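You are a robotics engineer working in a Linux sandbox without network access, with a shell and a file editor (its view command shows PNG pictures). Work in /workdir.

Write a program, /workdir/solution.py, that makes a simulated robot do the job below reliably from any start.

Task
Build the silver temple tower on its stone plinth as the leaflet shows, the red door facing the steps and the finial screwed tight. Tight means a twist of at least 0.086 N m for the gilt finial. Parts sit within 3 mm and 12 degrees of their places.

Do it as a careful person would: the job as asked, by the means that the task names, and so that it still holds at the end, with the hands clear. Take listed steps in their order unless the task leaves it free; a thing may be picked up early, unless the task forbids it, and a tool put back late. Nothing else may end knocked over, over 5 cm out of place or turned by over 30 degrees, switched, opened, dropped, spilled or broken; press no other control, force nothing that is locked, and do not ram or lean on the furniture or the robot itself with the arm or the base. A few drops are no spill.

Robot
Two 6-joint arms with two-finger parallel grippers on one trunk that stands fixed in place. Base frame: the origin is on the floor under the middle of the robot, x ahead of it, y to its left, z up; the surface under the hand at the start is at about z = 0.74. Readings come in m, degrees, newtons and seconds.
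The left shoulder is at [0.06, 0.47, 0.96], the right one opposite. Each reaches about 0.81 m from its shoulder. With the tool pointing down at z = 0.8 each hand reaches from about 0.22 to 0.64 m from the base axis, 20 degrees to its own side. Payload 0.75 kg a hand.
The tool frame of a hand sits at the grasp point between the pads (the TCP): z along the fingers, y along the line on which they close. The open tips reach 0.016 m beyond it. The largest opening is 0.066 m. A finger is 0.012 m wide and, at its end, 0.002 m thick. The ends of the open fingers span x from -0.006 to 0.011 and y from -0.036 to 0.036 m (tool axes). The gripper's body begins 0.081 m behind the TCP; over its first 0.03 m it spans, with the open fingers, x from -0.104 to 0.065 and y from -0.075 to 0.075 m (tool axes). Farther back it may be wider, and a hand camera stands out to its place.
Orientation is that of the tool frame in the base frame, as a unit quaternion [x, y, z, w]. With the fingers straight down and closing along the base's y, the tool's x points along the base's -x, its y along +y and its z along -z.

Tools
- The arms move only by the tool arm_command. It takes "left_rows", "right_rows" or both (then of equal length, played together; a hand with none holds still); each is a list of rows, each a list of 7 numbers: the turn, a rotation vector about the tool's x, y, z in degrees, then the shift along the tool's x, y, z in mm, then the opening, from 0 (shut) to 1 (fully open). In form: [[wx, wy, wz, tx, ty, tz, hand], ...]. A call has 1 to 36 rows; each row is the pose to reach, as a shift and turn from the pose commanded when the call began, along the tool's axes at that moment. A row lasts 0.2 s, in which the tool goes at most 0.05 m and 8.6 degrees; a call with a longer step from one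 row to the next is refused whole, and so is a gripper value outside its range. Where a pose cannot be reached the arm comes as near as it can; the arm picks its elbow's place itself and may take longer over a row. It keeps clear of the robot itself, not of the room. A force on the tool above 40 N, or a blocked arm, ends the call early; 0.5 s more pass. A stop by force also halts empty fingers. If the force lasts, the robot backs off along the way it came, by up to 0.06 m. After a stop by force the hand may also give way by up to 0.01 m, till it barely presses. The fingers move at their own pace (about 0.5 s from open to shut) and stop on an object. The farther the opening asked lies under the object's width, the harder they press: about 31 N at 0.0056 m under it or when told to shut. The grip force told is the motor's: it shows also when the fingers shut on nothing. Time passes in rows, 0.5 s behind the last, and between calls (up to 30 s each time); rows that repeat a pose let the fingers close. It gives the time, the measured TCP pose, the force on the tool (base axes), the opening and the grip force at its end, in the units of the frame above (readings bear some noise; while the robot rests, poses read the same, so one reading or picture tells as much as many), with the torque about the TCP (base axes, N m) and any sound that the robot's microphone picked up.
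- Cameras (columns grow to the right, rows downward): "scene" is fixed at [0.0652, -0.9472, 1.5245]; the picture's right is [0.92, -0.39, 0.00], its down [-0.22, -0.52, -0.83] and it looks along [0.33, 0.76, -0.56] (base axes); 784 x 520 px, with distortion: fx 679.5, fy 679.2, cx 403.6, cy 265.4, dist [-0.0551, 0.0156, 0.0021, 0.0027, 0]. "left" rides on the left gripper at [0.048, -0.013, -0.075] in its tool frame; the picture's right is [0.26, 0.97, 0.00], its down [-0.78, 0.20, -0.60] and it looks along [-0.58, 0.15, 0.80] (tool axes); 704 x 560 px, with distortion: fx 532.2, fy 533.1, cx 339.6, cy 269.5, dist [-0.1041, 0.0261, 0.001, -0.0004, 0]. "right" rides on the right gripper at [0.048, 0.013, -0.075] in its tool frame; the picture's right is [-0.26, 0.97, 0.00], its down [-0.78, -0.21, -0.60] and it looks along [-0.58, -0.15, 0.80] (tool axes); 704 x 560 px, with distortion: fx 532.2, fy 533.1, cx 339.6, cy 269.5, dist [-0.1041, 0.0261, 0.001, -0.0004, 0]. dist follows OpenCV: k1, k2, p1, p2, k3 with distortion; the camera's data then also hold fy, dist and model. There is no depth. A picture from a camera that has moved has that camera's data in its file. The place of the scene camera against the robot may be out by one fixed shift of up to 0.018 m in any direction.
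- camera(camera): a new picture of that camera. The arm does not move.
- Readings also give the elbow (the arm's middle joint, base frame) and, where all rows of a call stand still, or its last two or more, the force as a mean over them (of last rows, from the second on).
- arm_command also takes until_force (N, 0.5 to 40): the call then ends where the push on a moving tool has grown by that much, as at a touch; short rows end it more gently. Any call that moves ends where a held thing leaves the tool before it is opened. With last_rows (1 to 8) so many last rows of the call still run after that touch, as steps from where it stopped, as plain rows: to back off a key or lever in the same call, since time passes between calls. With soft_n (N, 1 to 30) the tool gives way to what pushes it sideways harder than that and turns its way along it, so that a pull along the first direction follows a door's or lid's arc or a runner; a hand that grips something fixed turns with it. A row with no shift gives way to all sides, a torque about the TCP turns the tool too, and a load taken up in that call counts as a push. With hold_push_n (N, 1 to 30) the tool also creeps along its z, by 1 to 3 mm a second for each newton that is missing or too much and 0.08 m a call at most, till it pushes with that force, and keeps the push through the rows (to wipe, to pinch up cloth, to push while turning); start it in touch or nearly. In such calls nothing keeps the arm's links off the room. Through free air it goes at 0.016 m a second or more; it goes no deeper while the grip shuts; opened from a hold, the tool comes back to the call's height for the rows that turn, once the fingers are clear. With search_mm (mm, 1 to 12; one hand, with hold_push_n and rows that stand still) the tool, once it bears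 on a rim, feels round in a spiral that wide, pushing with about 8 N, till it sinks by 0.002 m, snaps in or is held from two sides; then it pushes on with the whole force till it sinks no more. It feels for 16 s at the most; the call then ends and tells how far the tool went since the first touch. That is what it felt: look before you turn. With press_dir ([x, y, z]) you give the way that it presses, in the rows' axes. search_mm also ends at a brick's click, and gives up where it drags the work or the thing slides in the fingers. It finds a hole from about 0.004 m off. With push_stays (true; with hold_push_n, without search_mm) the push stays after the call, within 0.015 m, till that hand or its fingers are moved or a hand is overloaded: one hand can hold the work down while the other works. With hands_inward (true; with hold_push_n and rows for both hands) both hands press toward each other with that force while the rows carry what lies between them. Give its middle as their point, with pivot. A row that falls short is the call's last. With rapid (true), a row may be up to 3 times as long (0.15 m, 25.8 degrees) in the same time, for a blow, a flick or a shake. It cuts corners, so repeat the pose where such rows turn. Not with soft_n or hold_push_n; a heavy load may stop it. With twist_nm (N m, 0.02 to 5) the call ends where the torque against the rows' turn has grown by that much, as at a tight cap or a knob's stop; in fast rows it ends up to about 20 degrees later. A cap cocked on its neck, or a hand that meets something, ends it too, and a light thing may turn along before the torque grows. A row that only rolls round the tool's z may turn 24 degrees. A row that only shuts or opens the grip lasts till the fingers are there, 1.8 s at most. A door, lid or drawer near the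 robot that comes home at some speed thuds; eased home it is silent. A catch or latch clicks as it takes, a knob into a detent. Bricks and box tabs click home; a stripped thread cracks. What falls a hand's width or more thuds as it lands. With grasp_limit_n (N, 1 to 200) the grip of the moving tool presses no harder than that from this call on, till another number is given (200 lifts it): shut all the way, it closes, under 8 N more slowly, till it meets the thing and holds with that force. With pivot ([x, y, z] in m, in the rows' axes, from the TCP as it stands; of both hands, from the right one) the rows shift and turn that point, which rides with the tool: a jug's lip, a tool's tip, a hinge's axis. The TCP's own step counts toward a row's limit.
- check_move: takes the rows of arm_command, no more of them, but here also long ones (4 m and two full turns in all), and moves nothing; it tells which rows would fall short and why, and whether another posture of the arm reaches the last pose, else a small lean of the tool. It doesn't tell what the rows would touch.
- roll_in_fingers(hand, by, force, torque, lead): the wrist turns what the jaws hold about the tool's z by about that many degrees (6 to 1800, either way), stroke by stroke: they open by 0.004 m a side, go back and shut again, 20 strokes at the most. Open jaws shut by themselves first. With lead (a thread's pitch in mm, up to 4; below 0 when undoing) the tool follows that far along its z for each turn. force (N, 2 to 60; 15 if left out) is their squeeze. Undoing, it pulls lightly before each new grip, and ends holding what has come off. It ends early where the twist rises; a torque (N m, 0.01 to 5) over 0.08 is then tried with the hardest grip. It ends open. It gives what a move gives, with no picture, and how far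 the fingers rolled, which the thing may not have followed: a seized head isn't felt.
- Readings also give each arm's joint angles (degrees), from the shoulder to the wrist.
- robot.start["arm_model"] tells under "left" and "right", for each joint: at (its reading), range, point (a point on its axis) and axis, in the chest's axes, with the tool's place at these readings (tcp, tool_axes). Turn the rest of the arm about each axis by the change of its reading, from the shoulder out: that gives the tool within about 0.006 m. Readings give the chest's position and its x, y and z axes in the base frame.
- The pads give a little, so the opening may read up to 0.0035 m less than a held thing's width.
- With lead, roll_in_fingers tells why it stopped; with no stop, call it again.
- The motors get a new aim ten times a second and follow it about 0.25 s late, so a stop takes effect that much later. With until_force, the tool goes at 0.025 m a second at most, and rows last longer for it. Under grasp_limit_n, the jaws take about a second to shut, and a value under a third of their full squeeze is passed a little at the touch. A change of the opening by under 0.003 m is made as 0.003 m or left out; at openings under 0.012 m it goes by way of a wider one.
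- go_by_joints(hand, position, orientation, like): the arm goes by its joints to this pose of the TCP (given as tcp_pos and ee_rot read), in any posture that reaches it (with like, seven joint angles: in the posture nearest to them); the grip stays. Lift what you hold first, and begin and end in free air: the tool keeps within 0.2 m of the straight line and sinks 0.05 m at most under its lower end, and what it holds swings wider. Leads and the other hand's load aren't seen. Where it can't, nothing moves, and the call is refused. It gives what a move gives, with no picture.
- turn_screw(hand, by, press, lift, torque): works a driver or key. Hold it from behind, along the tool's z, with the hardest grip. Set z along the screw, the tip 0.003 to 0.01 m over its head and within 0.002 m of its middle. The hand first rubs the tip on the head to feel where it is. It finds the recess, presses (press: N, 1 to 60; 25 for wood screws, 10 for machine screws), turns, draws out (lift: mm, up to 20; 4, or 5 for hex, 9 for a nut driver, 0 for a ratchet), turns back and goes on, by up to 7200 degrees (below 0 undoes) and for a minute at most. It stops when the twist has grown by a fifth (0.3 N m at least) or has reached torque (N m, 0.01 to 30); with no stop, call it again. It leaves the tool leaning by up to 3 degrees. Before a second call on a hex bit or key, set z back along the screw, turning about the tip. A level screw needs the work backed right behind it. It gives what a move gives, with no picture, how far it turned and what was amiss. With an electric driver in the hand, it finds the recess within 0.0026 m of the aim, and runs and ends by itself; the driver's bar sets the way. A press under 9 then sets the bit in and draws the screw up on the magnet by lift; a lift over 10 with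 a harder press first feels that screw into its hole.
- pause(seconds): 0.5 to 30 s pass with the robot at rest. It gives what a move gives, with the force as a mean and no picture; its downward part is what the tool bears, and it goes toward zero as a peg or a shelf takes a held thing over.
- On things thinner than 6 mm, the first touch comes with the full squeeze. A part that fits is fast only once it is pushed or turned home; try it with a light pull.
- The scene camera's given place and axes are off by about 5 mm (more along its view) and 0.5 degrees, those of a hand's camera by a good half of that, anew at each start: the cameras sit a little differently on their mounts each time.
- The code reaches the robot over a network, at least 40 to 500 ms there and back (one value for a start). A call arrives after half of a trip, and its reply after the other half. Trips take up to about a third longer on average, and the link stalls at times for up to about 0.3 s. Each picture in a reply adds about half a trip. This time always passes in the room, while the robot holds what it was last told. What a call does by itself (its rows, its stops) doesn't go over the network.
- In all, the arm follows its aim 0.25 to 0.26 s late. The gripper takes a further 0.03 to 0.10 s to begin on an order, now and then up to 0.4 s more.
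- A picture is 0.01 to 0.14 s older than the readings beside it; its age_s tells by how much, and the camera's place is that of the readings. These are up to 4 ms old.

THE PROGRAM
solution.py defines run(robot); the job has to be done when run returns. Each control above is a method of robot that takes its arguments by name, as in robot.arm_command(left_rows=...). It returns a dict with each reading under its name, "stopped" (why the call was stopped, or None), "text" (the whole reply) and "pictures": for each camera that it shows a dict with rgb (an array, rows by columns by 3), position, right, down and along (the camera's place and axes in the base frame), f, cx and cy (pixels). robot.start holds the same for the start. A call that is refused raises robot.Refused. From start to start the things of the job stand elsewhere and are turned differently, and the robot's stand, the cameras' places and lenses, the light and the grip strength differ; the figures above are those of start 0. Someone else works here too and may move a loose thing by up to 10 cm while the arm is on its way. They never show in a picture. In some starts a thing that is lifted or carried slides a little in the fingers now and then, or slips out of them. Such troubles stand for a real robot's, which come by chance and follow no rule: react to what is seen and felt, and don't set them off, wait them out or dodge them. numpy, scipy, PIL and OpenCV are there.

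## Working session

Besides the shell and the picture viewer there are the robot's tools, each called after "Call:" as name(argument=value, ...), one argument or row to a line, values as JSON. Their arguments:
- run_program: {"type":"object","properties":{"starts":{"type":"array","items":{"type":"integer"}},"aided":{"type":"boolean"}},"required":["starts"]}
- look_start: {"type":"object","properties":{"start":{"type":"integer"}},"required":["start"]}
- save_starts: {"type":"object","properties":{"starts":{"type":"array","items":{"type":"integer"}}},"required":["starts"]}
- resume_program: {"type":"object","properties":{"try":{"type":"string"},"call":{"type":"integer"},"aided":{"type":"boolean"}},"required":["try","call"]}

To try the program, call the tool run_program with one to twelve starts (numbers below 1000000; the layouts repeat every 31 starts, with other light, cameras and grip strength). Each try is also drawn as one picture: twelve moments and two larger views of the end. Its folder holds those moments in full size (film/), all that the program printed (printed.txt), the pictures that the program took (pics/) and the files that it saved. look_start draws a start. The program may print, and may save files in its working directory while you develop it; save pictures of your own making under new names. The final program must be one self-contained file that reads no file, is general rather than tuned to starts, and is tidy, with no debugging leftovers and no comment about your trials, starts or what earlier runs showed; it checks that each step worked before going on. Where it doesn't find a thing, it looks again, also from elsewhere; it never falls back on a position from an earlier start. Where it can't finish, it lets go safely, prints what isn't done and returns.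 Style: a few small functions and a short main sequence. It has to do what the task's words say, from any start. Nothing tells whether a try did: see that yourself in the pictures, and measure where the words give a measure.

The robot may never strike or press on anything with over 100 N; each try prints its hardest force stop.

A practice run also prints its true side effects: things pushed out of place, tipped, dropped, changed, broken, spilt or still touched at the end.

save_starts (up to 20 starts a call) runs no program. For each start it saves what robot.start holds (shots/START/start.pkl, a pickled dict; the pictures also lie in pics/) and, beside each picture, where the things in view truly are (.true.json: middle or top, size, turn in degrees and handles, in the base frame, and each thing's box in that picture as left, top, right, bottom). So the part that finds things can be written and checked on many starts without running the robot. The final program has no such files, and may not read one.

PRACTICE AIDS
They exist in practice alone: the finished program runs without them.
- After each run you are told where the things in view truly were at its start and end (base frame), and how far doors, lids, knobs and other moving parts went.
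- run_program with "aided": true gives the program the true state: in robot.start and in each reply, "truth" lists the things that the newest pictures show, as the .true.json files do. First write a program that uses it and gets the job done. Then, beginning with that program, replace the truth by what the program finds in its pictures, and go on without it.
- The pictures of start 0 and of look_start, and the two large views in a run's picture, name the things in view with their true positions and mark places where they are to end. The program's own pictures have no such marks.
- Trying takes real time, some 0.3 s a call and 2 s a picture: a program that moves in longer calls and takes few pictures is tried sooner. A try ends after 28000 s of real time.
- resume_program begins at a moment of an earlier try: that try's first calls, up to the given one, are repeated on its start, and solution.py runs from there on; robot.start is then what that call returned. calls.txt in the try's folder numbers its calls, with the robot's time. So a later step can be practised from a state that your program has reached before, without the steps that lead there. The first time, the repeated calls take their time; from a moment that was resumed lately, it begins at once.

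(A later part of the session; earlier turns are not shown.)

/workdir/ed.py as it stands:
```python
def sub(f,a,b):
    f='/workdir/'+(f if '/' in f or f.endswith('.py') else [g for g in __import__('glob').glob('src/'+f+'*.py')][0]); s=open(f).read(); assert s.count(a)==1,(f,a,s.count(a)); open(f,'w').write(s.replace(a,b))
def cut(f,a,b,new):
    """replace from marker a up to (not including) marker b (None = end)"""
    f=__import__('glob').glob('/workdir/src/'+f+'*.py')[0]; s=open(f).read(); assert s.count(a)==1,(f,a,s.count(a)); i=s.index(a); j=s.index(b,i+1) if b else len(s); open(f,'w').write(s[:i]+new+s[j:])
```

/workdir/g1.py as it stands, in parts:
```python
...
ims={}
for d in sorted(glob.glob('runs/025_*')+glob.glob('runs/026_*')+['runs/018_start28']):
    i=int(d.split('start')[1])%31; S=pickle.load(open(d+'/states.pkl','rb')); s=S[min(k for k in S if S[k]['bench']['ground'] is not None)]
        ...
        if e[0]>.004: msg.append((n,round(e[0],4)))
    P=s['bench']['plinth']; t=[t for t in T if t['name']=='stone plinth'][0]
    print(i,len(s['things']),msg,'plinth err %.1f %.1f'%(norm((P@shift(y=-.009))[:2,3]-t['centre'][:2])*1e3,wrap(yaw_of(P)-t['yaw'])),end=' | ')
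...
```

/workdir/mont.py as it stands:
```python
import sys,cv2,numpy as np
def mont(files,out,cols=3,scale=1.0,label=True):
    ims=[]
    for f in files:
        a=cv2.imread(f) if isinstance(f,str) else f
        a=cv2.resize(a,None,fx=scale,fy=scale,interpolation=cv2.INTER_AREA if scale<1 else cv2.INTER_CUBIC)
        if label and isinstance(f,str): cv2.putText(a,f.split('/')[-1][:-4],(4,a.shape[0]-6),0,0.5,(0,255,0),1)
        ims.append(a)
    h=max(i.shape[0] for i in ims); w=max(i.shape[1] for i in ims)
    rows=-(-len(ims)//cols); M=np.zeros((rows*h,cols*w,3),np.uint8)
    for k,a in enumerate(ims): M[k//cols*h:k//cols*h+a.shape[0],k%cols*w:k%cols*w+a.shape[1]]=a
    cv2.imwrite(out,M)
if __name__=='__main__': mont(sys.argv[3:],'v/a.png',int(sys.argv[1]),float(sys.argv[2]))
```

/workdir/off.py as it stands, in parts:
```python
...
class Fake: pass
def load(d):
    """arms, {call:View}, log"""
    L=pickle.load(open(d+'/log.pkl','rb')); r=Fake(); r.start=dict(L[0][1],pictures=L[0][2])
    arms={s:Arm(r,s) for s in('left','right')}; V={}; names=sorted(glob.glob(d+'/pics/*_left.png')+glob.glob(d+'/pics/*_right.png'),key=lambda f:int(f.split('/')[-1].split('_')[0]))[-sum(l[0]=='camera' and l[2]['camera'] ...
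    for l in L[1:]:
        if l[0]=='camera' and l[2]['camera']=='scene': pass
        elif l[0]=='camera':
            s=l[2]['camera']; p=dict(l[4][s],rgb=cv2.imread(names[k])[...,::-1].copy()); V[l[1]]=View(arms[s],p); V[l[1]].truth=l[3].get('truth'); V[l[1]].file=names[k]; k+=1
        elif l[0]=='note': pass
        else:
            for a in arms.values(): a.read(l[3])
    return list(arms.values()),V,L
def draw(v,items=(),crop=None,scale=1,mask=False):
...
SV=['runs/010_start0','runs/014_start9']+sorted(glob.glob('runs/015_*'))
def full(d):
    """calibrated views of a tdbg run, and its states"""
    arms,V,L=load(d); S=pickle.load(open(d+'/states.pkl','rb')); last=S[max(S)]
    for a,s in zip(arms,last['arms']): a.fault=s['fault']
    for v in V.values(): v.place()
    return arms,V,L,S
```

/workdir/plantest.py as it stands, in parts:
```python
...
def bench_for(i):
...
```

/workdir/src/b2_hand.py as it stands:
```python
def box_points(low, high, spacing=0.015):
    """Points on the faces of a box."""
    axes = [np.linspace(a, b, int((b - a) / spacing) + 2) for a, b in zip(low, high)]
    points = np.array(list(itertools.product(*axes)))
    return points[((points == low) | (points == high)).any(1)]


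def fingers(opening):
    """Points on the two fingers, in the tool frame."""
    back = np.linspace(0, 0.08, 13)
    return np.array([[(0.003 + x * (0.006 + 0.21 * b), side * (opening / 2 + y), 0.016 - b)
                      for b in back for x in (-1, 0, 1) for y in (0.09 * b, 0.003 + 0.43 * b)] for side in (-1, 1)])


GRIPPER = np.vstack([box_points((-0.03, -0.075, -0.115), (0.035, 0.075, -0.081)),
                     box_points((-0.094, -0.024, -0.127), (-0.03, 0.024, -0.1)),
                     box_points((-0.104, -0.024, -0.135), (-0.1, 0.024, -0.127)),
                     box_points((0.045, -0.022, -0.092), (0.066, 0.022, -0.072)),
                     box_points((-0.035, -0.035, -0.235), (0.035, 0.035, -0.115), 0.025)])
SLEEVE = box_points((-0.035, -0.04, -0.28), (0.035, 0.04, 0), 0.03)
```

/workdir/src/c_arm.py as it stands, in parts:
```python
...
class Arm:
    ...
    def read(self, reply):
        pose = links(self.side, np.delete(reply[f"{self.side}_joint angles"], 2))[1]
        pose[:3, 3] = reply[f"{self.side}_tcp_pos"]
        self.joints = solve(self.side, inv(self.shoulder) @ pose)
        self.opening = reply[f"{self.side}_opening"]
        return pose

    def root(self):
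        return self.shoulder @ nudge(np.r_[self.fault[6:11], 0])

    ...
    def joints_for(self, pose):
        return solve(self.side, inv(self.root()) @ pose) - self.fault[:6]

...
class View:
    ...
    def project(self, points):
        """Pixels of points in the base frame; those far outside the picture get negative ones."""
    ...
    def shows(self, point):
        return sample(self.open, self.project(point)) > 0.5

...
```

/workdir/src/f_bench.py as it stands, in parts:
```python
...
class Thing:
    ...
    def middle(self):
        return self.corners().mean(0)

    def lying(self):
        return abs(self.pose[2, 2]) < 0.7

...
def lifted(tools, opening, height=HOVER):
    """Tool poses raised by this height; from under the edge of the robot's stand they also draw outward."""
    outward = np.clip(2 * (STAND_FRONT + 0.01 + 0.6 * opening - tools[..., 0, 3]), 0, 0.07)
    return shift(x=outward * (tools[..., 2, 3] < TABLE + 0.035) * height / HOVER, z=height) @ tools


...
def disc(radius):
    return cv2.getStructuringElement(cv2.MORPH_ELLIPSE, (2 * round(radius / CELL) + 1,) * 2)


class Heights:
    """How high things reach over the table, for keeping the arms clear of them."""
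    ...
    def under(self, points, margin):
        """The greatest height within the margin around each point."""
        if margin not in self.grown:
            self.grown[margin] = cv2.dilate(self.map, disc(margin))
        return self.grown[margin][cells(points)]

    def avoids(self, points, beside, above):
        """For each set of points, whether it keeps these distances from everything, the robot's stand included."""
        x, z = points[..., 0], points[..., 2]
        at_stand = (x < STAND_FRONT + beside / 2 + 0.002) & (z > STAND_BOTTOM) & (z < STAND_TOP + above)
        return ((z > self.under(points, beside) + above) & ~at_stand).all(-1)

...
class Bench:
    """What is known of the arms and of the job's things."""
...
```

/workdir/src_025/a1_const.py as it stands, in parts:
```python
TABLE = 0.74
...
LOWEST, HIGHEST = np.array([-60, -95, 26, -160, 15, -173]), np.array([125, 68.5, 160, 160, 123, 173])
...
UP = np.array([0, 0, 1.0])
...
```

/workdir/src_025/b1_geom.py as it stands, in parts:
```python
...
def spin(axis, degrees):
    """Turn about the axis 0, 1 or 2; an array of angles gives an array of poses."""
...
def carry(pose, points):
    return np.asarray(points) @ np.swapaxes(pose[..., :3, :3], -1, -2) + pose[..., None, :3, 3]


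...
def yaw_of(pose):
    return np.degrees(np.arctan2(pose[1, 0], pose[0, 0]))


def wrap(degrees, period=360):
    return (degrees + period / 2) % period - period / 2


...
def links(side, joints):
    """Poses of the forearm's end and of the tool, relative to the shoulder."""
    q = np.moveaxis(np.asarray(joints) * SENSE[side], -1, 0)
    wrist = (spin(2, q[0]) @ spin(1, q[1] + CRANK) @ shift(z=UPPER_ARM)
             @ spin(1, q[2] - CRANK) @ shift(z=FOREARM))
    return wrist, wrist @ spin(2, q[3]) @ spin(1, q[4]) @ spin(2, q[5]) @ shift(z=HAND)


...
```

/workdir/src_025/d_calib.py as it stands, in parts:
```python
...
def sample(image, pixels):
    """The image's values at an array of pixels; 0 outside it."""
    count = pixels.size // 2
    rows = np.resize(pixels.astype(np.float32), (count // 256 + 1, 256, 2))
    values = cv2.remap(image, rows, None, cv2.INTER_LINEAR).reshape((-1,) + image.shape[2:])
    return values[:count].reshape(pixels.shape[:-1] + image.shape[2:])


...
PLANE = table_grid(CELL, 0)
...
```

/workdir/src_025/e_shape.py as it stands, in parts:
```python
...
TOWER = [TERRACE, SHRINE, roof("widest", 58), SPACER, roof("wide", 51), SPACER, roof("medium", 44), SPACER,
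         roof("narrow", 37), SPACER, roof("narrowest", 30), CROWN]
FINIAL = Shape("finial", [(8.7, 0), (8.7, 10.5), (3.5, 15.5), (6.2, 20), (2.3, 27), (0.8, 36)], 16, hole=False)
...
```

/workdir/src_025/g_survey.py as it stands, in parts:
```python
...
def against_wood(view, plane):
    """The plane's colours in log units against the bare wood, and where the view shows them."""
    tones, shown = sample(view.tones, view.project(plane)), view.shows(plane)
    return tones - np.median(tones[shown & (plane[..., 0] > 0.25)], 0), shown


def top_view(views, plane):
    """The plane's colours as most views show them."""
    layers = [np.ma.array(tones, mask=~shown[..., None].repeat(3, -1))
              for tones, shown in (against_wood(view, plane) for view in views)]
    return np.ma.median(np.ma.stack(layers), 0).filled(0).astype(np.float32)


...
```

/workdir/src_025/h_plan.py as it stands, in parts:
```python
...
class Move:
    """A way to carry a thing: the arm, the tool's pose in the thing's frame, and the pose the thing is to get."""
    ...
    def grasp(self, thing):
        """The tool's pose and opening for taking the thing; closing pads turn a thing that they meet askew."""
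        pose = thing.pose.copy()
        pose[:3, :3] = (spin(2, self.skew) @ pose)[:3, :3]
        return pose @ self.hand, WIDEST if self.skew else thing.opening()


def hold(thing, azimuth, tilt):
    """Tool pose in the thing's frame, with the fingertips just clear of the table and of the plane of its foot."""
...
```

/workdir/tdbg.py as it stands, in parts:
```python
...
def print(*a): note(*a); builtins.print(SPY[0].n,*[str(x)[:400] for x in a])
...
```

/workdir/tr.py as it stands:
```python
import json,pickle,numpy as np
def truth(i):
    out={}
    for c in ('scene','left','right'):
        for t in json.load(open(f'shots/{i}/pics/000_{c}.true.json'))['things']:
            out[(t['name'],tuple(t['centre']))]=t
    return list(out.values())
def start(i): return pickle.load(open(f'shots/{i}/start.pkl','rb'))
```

```bash
cd /workdir; cat > why.py <<'E'
"""why.py run call name : which constraint stops each hold"""
from off import *
import zlib,tr
K={k.name:k for k in TOWER+[FINIAL]}
def restore(d,call):
    S=pickle.load(open(d+'/states.pkl','rb')); S=S[max(k for k in S if k<=call)]; L=pickle.load(open(d+'/log.pkl','rb')); r=Fake(); r.start=dict(L[0][1],pictures=L[0][2]); B=Bench(r)
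    vars(B).update(S['bench']); B.things=[Thing(K[n],p,k) for n,p,k in S['things']]; B.todo=(TOWER+[FINIAL])[13-S['todo']:]
    B.ground=np.frombuffer(zlib.decompress(B.ground),np.float32).reshape(PLANE.shape[:2]).copy()
    for a,s in zip(B.arms,S['arms']): a.fault=s['fault']; a.goal=a.aim=a.joints=s['goal']
    return B
def why(B,th,skews=(0,)):
    H=Heights(B,th); print(th.shape.name,th.middle().round(3),round(yaw_of(th.pose)))
    az=yaw_of(th.pose@spin(1,-90))+np.array([0,180]) if th.lying() else yaw_of(th.pose)+np.arange(0,360,90)
    for a in B.arms:
      for z in az:
       for sk in skews:
        row=[]
        for t in range(-50,51,10):
            g,op=Move(a,hold(th,z,t),None,skew=sk).grasp(th); s=''
            for h in (0,.03,.06):
                q=a.joints_for(lifted(g,op,h)); bad=np.flatnonzero((q<LOWEST)|(q>HIGHEST))
                if len(bad): s='q%d=%d'%(bad[0]+1,q[bad[0]]); break
                w,tl=(a.root()@p for p in links(a.side,q+a.fault[:6]))
                for n,P,m in(('B',carry(tl,GRIPPER),(.01,.005)),('S',carry(w,SLEEVE),(.01,.005)),('F',carry(tl,fingers(op).reshape(-1,3)),(.002,0))):
                    if not H.avoids(P,*m): s+=n+('g' if (P[:,2]<=H.under(P,m[0])+m[1]).any() else 's')
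                if s: break
            row.append('%-7s'%(s or 'OK'))
        if any(r[0]!='q' for r in row): print(a.side[0],'%4d'%wrap(z+sk),''.join(row))
if __name__=='__main__':
    B=restore(glob.glob('runs/'+sys.argv[1])[0],int(sys.argv[2]))
    for th in B.things:
        if th.shape.name.startswith(sys.argv[3]): why(B,th,tuple(map(int,sys.argv[4:])) or (0,))
E
python3 why.py 026_start18 99 "wide "; python3 why.py 025_start126 9999 narrowest 0 24 -24;  python3 why.py 025_start134 9999 finial 0 24 -24 36 -36; python3 why.py 026_start23 99 "spacer" 0 -24 -36 | head -60 | grep -A8 "0.6[12].* -0.0"
```

```text
wide roof [ 0.246 -0.343  0.748] 88
r   87 BsFs   BsFs   BsFs   BsFs   BsFs   Fs     q5=14  BsFs   BgFg   BgFg   BgFg   
r  177 q3=162 q3=163 q3=161 q5=14  q5=10  BsFg   Fg     Fg     Fg     Fg     Fg     
r  -92 q6=177 q6=-173BgFg   BsFs   q5=14  Fs     BsFs   BsFs   BsFs   BsFs   BgFs   
r   -2 Fg     Fg     Fg     Fg     Fg     Fg     q5=10  Bs     q3=162 q3=163 q3=162 
narrowest roof [0.214 0.008 0.748] 48
l   47 BgFg   Bg     Bg     BgFs   BsFs   Fs     BsFs   BsFs   BsFs   BsFs   q2=72  
l   71 BsFg   BsFg   BsFs   BsFs   BsFs   Fs     BsFs   BsFs   BsFs   q2=78  q2=85  
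l   23 BgSg   BgSg   BgSg   Bg     Fs     Fs     BsFs   BsFs   BsFs   BsFs   BsFs   
l  137 BsFs   BsFs   BsFs   BsFs   BsFs   BsFs   BsFs   BgFs   Bg     q2=83  q2=85  
l  161 BsFs   BsFs   BsFs   BsFs   BsFs   BgFs   Bg     BgSg   BgSg   BgSg   q2=80  
l  113 q4=-163q5=12  q5=6   BsFs   BsFs   BsFs   BsFs   BsFs   q2=70  q2=83  q2=85  
l -132 q2=71  BsFs   BsFs   BsFs   BsFs   BsFs   BsFs   BgFs   Bg     Bg     BgFg   
l -108 q2=85  q2=74  BsFs   BsFs   BsFs   BsFs   BsFs   BsFs   BsFs   BsFg   BsFg   
l -156 BsFs   BsFs   BsFs   BsFs   BsFs   BgFs   BgFs   Bg     BgSg   BgSg   BgSg   
l  -42 q2=85  q2=83  Bg     BgFs   BsFs   Fs     BsFs   BsFs   BsFs   BsFs   BsFs   
l  -18 q2=77  BgSg   BgSg   Bg     Bg     Fs     BsFs   BsFs   BsFs   BsFs   BsFs   
l  -66 q2=85  q2=82  q6=-176q6=-176q6=-176q6=-175q6=-173BsFs   q5=5   q5=14  q4=-163
r   47 q2=84  q2=82  q2=70  BgFs   BsFs   Fs     BsFs   BsFs   BsFs   BsFs   BsFs   
r   23 q2=84  q2=74  BgSg   BgSg   Fs     Fs     BsFs   BsFs   BsFs   BsFs   BsFs   
r  137 q2=72  BsFs   BsFs   BsFs   BsFs   BsFs   BsFs   BgFs   Bg     Bg     BgFg   
r  161 BsFs   BsFs   BsFs   BsFs   BsFs   BgFs   Bg     Bg     Bg     BgSg   BgSgFg 
r  113 q2=84  q2=82  BsFs   BsFs   BsFs   BsFs   BsFs   BsFs   BsFs   BsFs   BsFg   
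r -132 BsFs   BsFs   BsFs   BsFs   BsFs   BsFs   BsFs   BgFs   q2=73  q2=82  q2=85  
r -108 q4=-178q4=-178q5=8   BsFs   BsFs   BsFs   BsFs   BsFs   q2=81  q2=82  q2=84  
r -156 BsFs   BsFs   BsFs   BsFs   BsFs   BgFs   BgFs   BgSg   BgSg   q2=77  q2=85  
r  -42 BgFg   Bg     Bg     BgFs   BsFs   Fs     BsFs   BsFs   BsFs   BsFs   q2=73  
r  -18 BgSgFg BgSg   Bg     Bg     Bg     Fs     BsFs   BsFs   BsFs   BsFs   BsFs   
r  -66 BgFg   BsFs   BsFs   BsFs   BsFs   Fs     BsFs   BsFs   BsFs   q2=82  q2=85  
finial [ 0.61  -0.105  0.749] -24
r   -8 q2=83  q2=82  q2=80  q2=79  q2=78  q2=78  q2=79  q2=79  Sg     BgSg   BgSg   
r    3 q2=83  q2=82  q2=80  q2=79  q2=78  q2=78  q2=79  q2=70  OK     BgSg   BgSg   
r  171 BgSg   BgSg   Sg     q2=79  q2=78  q2=78  q2=79  q2=79  q2=80  q2=82  q2=84  
r -176 BgSg   Sg     OK     q2=72  q2=78  q2=78  q2=79  q2=79  q2=80  q2=82  q2=84  
spacer [ 0.623 -0.021  0.746] 77
r   53 q2=83  q2=82  q2=80  q2=79  q2=79  q2=79  q2=79  q2=80  q2=81  q2=71  OK     
r -126 OK     q2=72  q2=81  q2=80  q2=79  q2=79  q2=79  q2=80  q2=81  q2=82  q2=83  
spacer [0.632 0.249 0.746] 42
l   42 q2=84  q2=82  q2=81  q2=79  q2=79  q2=78  q2=69  OK     OK     OK     Bg     
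l   18 q2=84  q2=82  q2=80  q2=79  q2=79  q2=78  OK     OK     OK     Bg     Bg     
l    6 q2=84  q2=82  q2=80  q2=79  q2=79  q2=78  OK     OK     OK     Bg     Bg     
l  132 OK     OK     OK     OK     OK     q2=78  q2=79  q2=79  q2=81  q2=82  q2=84  
l  108 OK     OK     OK     OK     OK     q2=78  q2=79  q2=79  q2=81  q2=82  q2=84  
```

```bash
cd /workdir; grep -h MOVE runs/02*/notes.txt runs/018*/notes.txt | awk '{for(i=1;i<=NF;i++) if($i=="tilt" && $(i+2)!=0) print}' | head; sed -n '1,/^def follow/p' plantest.py | head -n -1 > benchfor.py; python3 - <<'E'
from benchfor import *
from why import why
B=bench_for(24)
for th in B.things:
    if th.shape.name=='wide roof': why(B,th)
E
grep -n "MOVE\|slide\|Trying" runs/025_start126/notes.txt | head -24
```

```text
wide roof [ 0.208 -0.237  0.748] -112
r -112 q3=164 q3=161 q6=-175q5=6   q5=11  BsFs   BsFs   BsFs   BsFs   BsFs   BsFs   
r  -22 BgFg   BgFg   BgFg   Fg     Fg     Fs     BsFs   BsFs   BsFs   BsFs   BsFs   
r   68 q6=176 q6=175 q6=175 q6=174 BsFs   Fs     q5=11  q5=7   BgFg   q3=162 q3=164 
r  158 BsFs   BsFs   BsFs   BsFs   BsFs   BsFs   BsFg   Fg     Fg     BgFg   BgFg   
4:  44 slide [0.01 0.  ] left []
8:  62 MOVE terrace left tilt 37 0 [0.485 0.077 0.747] -> [0.346 0.026 0.768]
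31: 104 Trying again, as the shrine room is not where it should be.
35: 155 slide [0.01 0.  ] left []
47: 181 MOVE shrine room left tilt 15 0 [0.442 0.141 0.755] -> [0.445 0.13  0.74 ]
50: 198 MOVE shrine room left tilt 33 0 [0.445 0.13  0.755] -> [0.349 0.025 0.782]
67: 242 Trying again, as the shrine room is not to be seen on the tower.
72: 293 MOVE widest roof left tilt 37 0 [0.242 0.27  0.748] -> [0.35  0.025 0.812]
88: 339 MOVE spacer left tilt 37 0 [0.188 0.128 0.746] -> [0.35  0.024 0.829]
104: 380 MOVE wide roof right tilt 37 0 [ 0.502 -0.05   0.748] -> [0.349 0.025 0.84 ]
122: 455 MOVE spacer right tilt 37 0 [ 0.413 -0.166  0.746] -> [0.351 0.025 0.857]
139: 516 MOVE medium roof left tilt 37 0 [0.466 0.21  0.748] -> [0.351 0.026 0.868]
154: 551 MOVE spacer left tilt 37 0 [0.553 0.084 0.746] -> [0.351 0.025 0.885]
168: 579 MOVE narrow roof right tilt 37 0 [ 0.397 -0.241  0.748] -> [0.351 0.025 0.896]
184: 628 MOVE spacer left tilt 37 0 [0.469 0.358 0.746] -> [0.351 0.026 0.913]
198: 670 Trying again, as the narrowest roof cannot be taken where it is.
202: 719 Trying again, as the narrowest roof cannot be taken where it is.
206: 771 Trying again, as the narrowest roof cannot be taken where it is.
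210: 823 Trying again, as the narrowest roof cannot be taken where it is.
214: 875 Trying again, as the narrowest roof cannot be taken where it is.
218: 927 Trying again, as the narrowest roof cannot be taken where it is.
222: 979 Trying again, as the narrowest roof cannot be taken where it is.grep: runs/018*/notes.txt: No such file or directory
```

```bash
cd /workdir; grep -h "sits shrine" runs/025*/notes.txt | awk '{print $1,$NF}' | tr '\n' ';'; cat > /tmp/a.py <<'E'
from off import *
ims=[]
for d in sorted(glob.glob('runs/025_*')):
    N=open(d+'/notes.txt').read().split('\n'); arms,V,L,S=full(d)
    c=[int(l.split()[0]) for l in N if 'sits shrine' in l][0]; k=min([x for x in S if x>=c] or [max(S)]); P=S[k]['bench']['plinth']
    ims.append(draw(V[c],crop=(P[:3,3]+UP*.05,240),scale=1.5))
    c=[int(l.split()[0]) for l in N if ' door ' in l][-1]; k=max(x for x in S if x<c); p=[t[1] for t in S[k]['things'] if t[0]=='shrine room'][0]
    ims.append(draw(V[c],crop=(p[:3,3]+UP*.015,240),scale=1.5))
    T0={}; mv=[]
    for l in L[1:]:
        if l[0]=='camera':
            for t in l[3].get('truth') or []:
                if t['name']=='stone plinth':
                    if T0 and norm(np.subtract(t['centre'],T0['centre']))>.004: mv.append((l[1],np.subtract(t['centre'],T0['centre']).round(3).tolist()))
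                    T0=t
    print(d[-3:],mv,[l[:70] for l in N if 'Trying' in l][:2])
cv2.imwrite('v/a.png',np.vstack([np.hstack(ims[k:k+6]) for k in range(0,24,6)]))
E
python3 /tmp/a.py
```

```text
188 -0.06;239 0.43;242 -0.01;293 0.17;170 0.35;173 0.2;329 0.56;182 0.35;215 0.8;174 0.48;148 -0.24;199 0.05;251 0.07;303 0.12;164 0.36;239 0.13;153 0.55;bash:  6203 Killed                     python3 /tmp/a.py
```

```bash
cd /workdir; python3 - <<'E'
from ed import *
sub('off.py','def load(d):','def load(d,only=None):')
sub('off.py',"        elif l[0]=='camera':\n","        elif l[0]=='camera' and only is not None and l[1] not in only: k+=1\n        elif l[0]=='camera':\n")
sub('off.py','def full(d):','def full(d,only=None):')
sub('off.py','arms,V,L=load(d); S=','arms,V,L=load(d,only); S=')
E
cat > /tmp/a.py <<'E'
from off import *
ims=[]
for d in sorted(glob.glob('runs/025_*')):
    N=open(d+'/notes.txt').read().split('\n')
    c=[int(l.split()[0]) for l in N if 'sits shrine' in l][0]; c2=[int(l.split()[0]) for l in N if ' door ' in l][-1]
    arms,V,L,S=full(d,(c,c2)); k=min([x for x in S if x>=c] or [max(S)]); P=S[k]['bench']['plinth']
    ims.append(draw(V[c],crop=(P[:3,3]+UP*.05,240),scale=1.5))
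    k=max(x for x in S if x<c2); p=[t[1] for t in S[k]['things'] if t[0]=='shrine room'][0]
    ims.append(draw(V[c2],crop=(p[:3,3]+UP*.015,240),scale=1.5))
    T0={}; mv=[]
    for l in L[1:]:
        if l[0]=='camera':
            for t in l[3].get('truth') or []:
                if t['name']=='stone plinth':
                    if T0 and norm(np.subtract(t['centre'],T0['centre']))>.004: mv.append((l[1],np.subtract(t['centre'],T0['centre']).round(3).tolist()[:2]))
                    T0=t
    print(d[-3:],mv,[l[:4]+l[21:56] for l in N if 'Trying' in l][:2])
cv2.imwrite('v/a.png',np.vstack([np.hstack(ims[k:k+6]) for k in range(0,24,6)]))
E
python3 /tmp/a.py
```

```text
125 [(59, [-0.013, 0.013]), (80, [-0.012, 0.011])] [' 188 the shrine room is not to be seen ', ' 283 the spacer is not where it should ']
126 [(62, [0.004, -0.003])] [' 104 the shrine room is not where it sh', ' 242 the shrine room is not to be seen ']
127 [(60, [-0.036, -0.032])] []
128 [(64, [-0.063, -0.058])] [' 189 the rod cannot be seen past the pa', ' 266 the rod cannot be seen past the pa']
129 [(63, [-0.058, 0.026])] ['  89 stopped in row 13 (right hand): th', ' 200 the terrace sticks on the rod.']
130 [(85, [-0.01, 0.012])] []
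131 [(59, [-0.024, -0.023])] [' 347 stopped in row 16 (right hand): th', ' 400 the wide roof is not to be seen.']
132 [] []
133 [] [' 148 the shrine room is not to be seen ', ' 199 the shrine room is not to be seen.']
134 [(63, [-0.016, 0.015])] [' 352 the medium roof is not where it sh', ' 659 the finial cannot be taken where i']
135 [(102, [-0.075, 0.124])] [' 467 the spacer is not between the pads']
136 [(62, [-0.042, 0.018])] []
```

View /workdir/v/a.png

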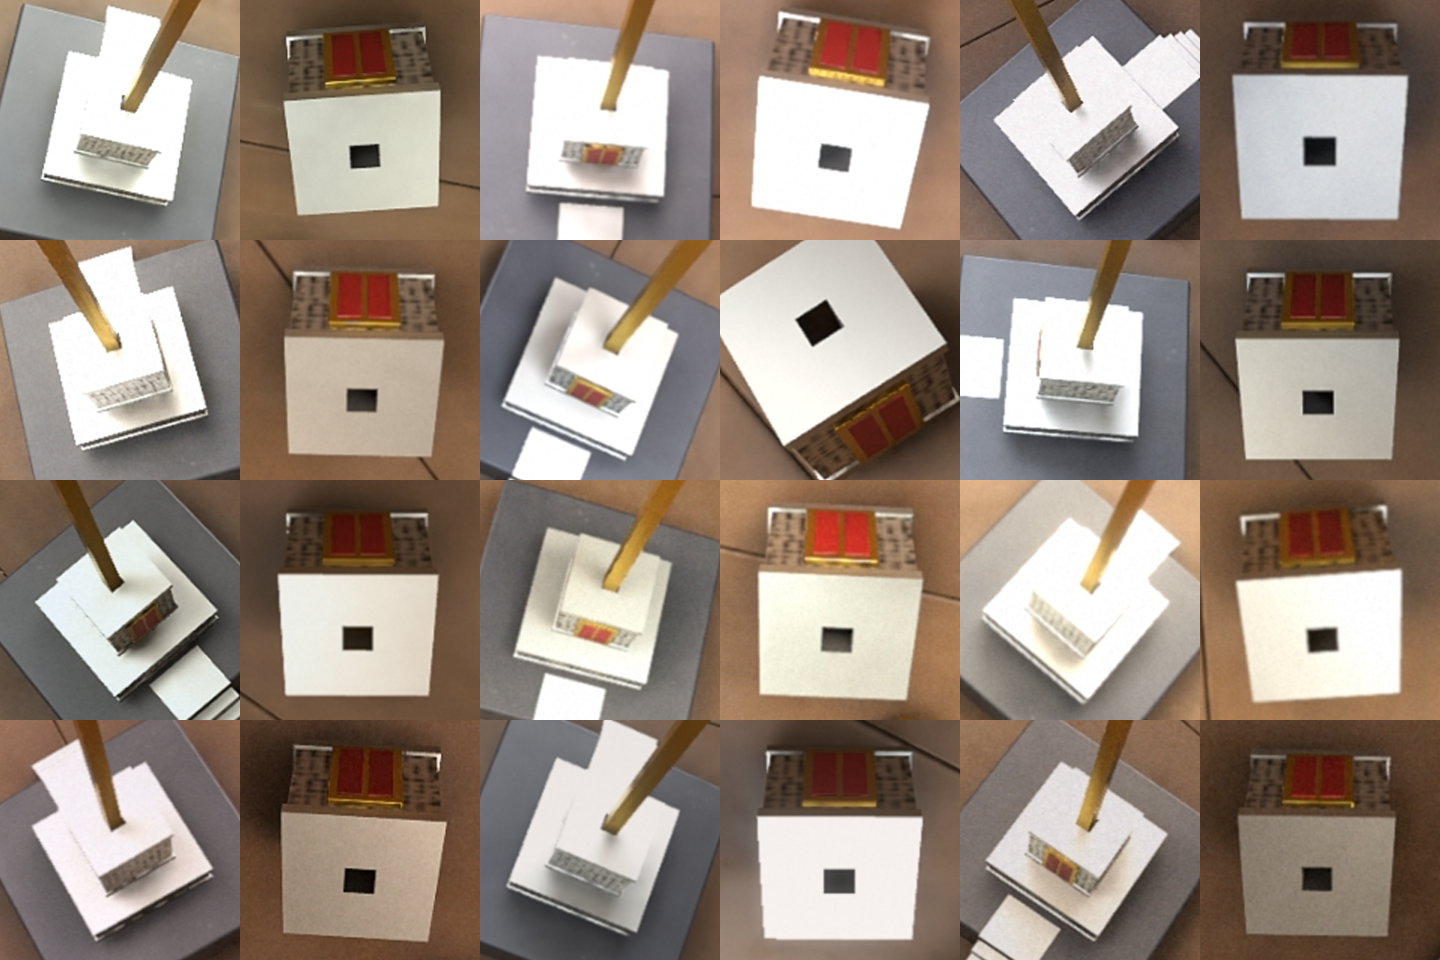

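```bash
cd /workdir; cat > /tmp/a.py <<'E'
from off import *
def bare_rod(views,plinth,level):
    foot=carry(plinth,box_points((-.004,-.004,level+.003),(.004,.004,level+.009),.002))
    return np.median([np.percentile(sample(v.tones,v.project(foot))@[0,1,-1],80) for v in views if v.shows(foot).all()])
for d in sorted(glob.glob('runs/025_*')):
    N=open(d+'/notes.txt').read().split('\n')
    cs=[int(l.split()[0]) for l in N if 'sits shrine' in l]; c0=[int(l.split()[0]) for l in N if 'sits terrace' in l][-1]
    arms,V,L,S=full(d,[c0]+[x for c in cs[1:] for x in range(c-45,c+1)]+cs); out=[]
    for c in [c0]+cs:
        k=min([x for x in S if x>=c] or [max(S)]); P=S[k]['bench']['plinth']; multi=any(l.startswith('%4d found'%c) for l in N)
        vs=[V[x] for x in V if c-45<=x<=c][-18:] if multi else [V[c]]
        out.append('%s%.2f'%('M' if multi else '',bare_rod(vs,P,.042)))
    print(d[-3:],out,end='; ')
E
python3 /tmp/a.py
cat > /tmp/b.py <<'E'
from off import *
def wood(view,plane):
    tones, shown = against_wood(view, plane)
    tones, shown = cv2.medianBlur(tones, 5), cv2.erode(shown.astype(np.uint8), disc(0.006))
    edges = cv2.morphologyEx(tones.mean(-1), cv2.MORPH_GRADIENT, np.ones((3, 3)))
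    return shown * (tones.std(-1) < 0.075) * (edges < 0.12)
ims=[]
for d,i in (('runs/026_start18',18),('runs/026_start14',14),('runs/026_start19',19),('runs/026_start13',13)):
    arms,V,L,S=full(d); vs=list(V.values())[:18]; g=np.load('ground/%d.npy'%i)-TABLE
    h=np.full(g.shape,.012)
    for z in (.012,.024,.036,.048):
        n=sum(cv2.erode(wood(v,PLANE+UP*z),disc(.004)).astype(int) for v in vs); h[n<1]=z+.012
    h=np.where(g>.05,np.maximum(h,(g>.0581)*g),g)
    tv=np.clip(np.exp(top_view(vs,PLANE))*[120,95,75],0,255).astype(np.uint8)[...,::-1]
    ims.append(np.hstack([tv[::-1,::-1],cv2.cvtColor(np.clip(h*3000+20,0,255).astype(np.uint8),cv2.COLOR_GRAY2BGR)[::-1,::-1]]))
cv2.imwrite('v/a.png',np.vstack(ims))
E
python3 /tmp/b.py
```

```text
125 ['0.38', '0.01', 'M0.08']; 126 ['0.47', '0.00', 'M0.05']; 127 ['0.28', '-0.00']; 128 ['0.35', '0.02']; 129 ['M0.42', '0.03']; 130 ['0.28', '0.02']; 131 ['0.50', '0.05']; 132 ['0.35', '0.08']; 133 ['0.55', '0.00', 'M0.10', 'M0.10', 'M0.10']; 134 ['0.41', '0.01']; 135 ['0.47', '0.04']; 136 ['0.54', '0.07']; 
```

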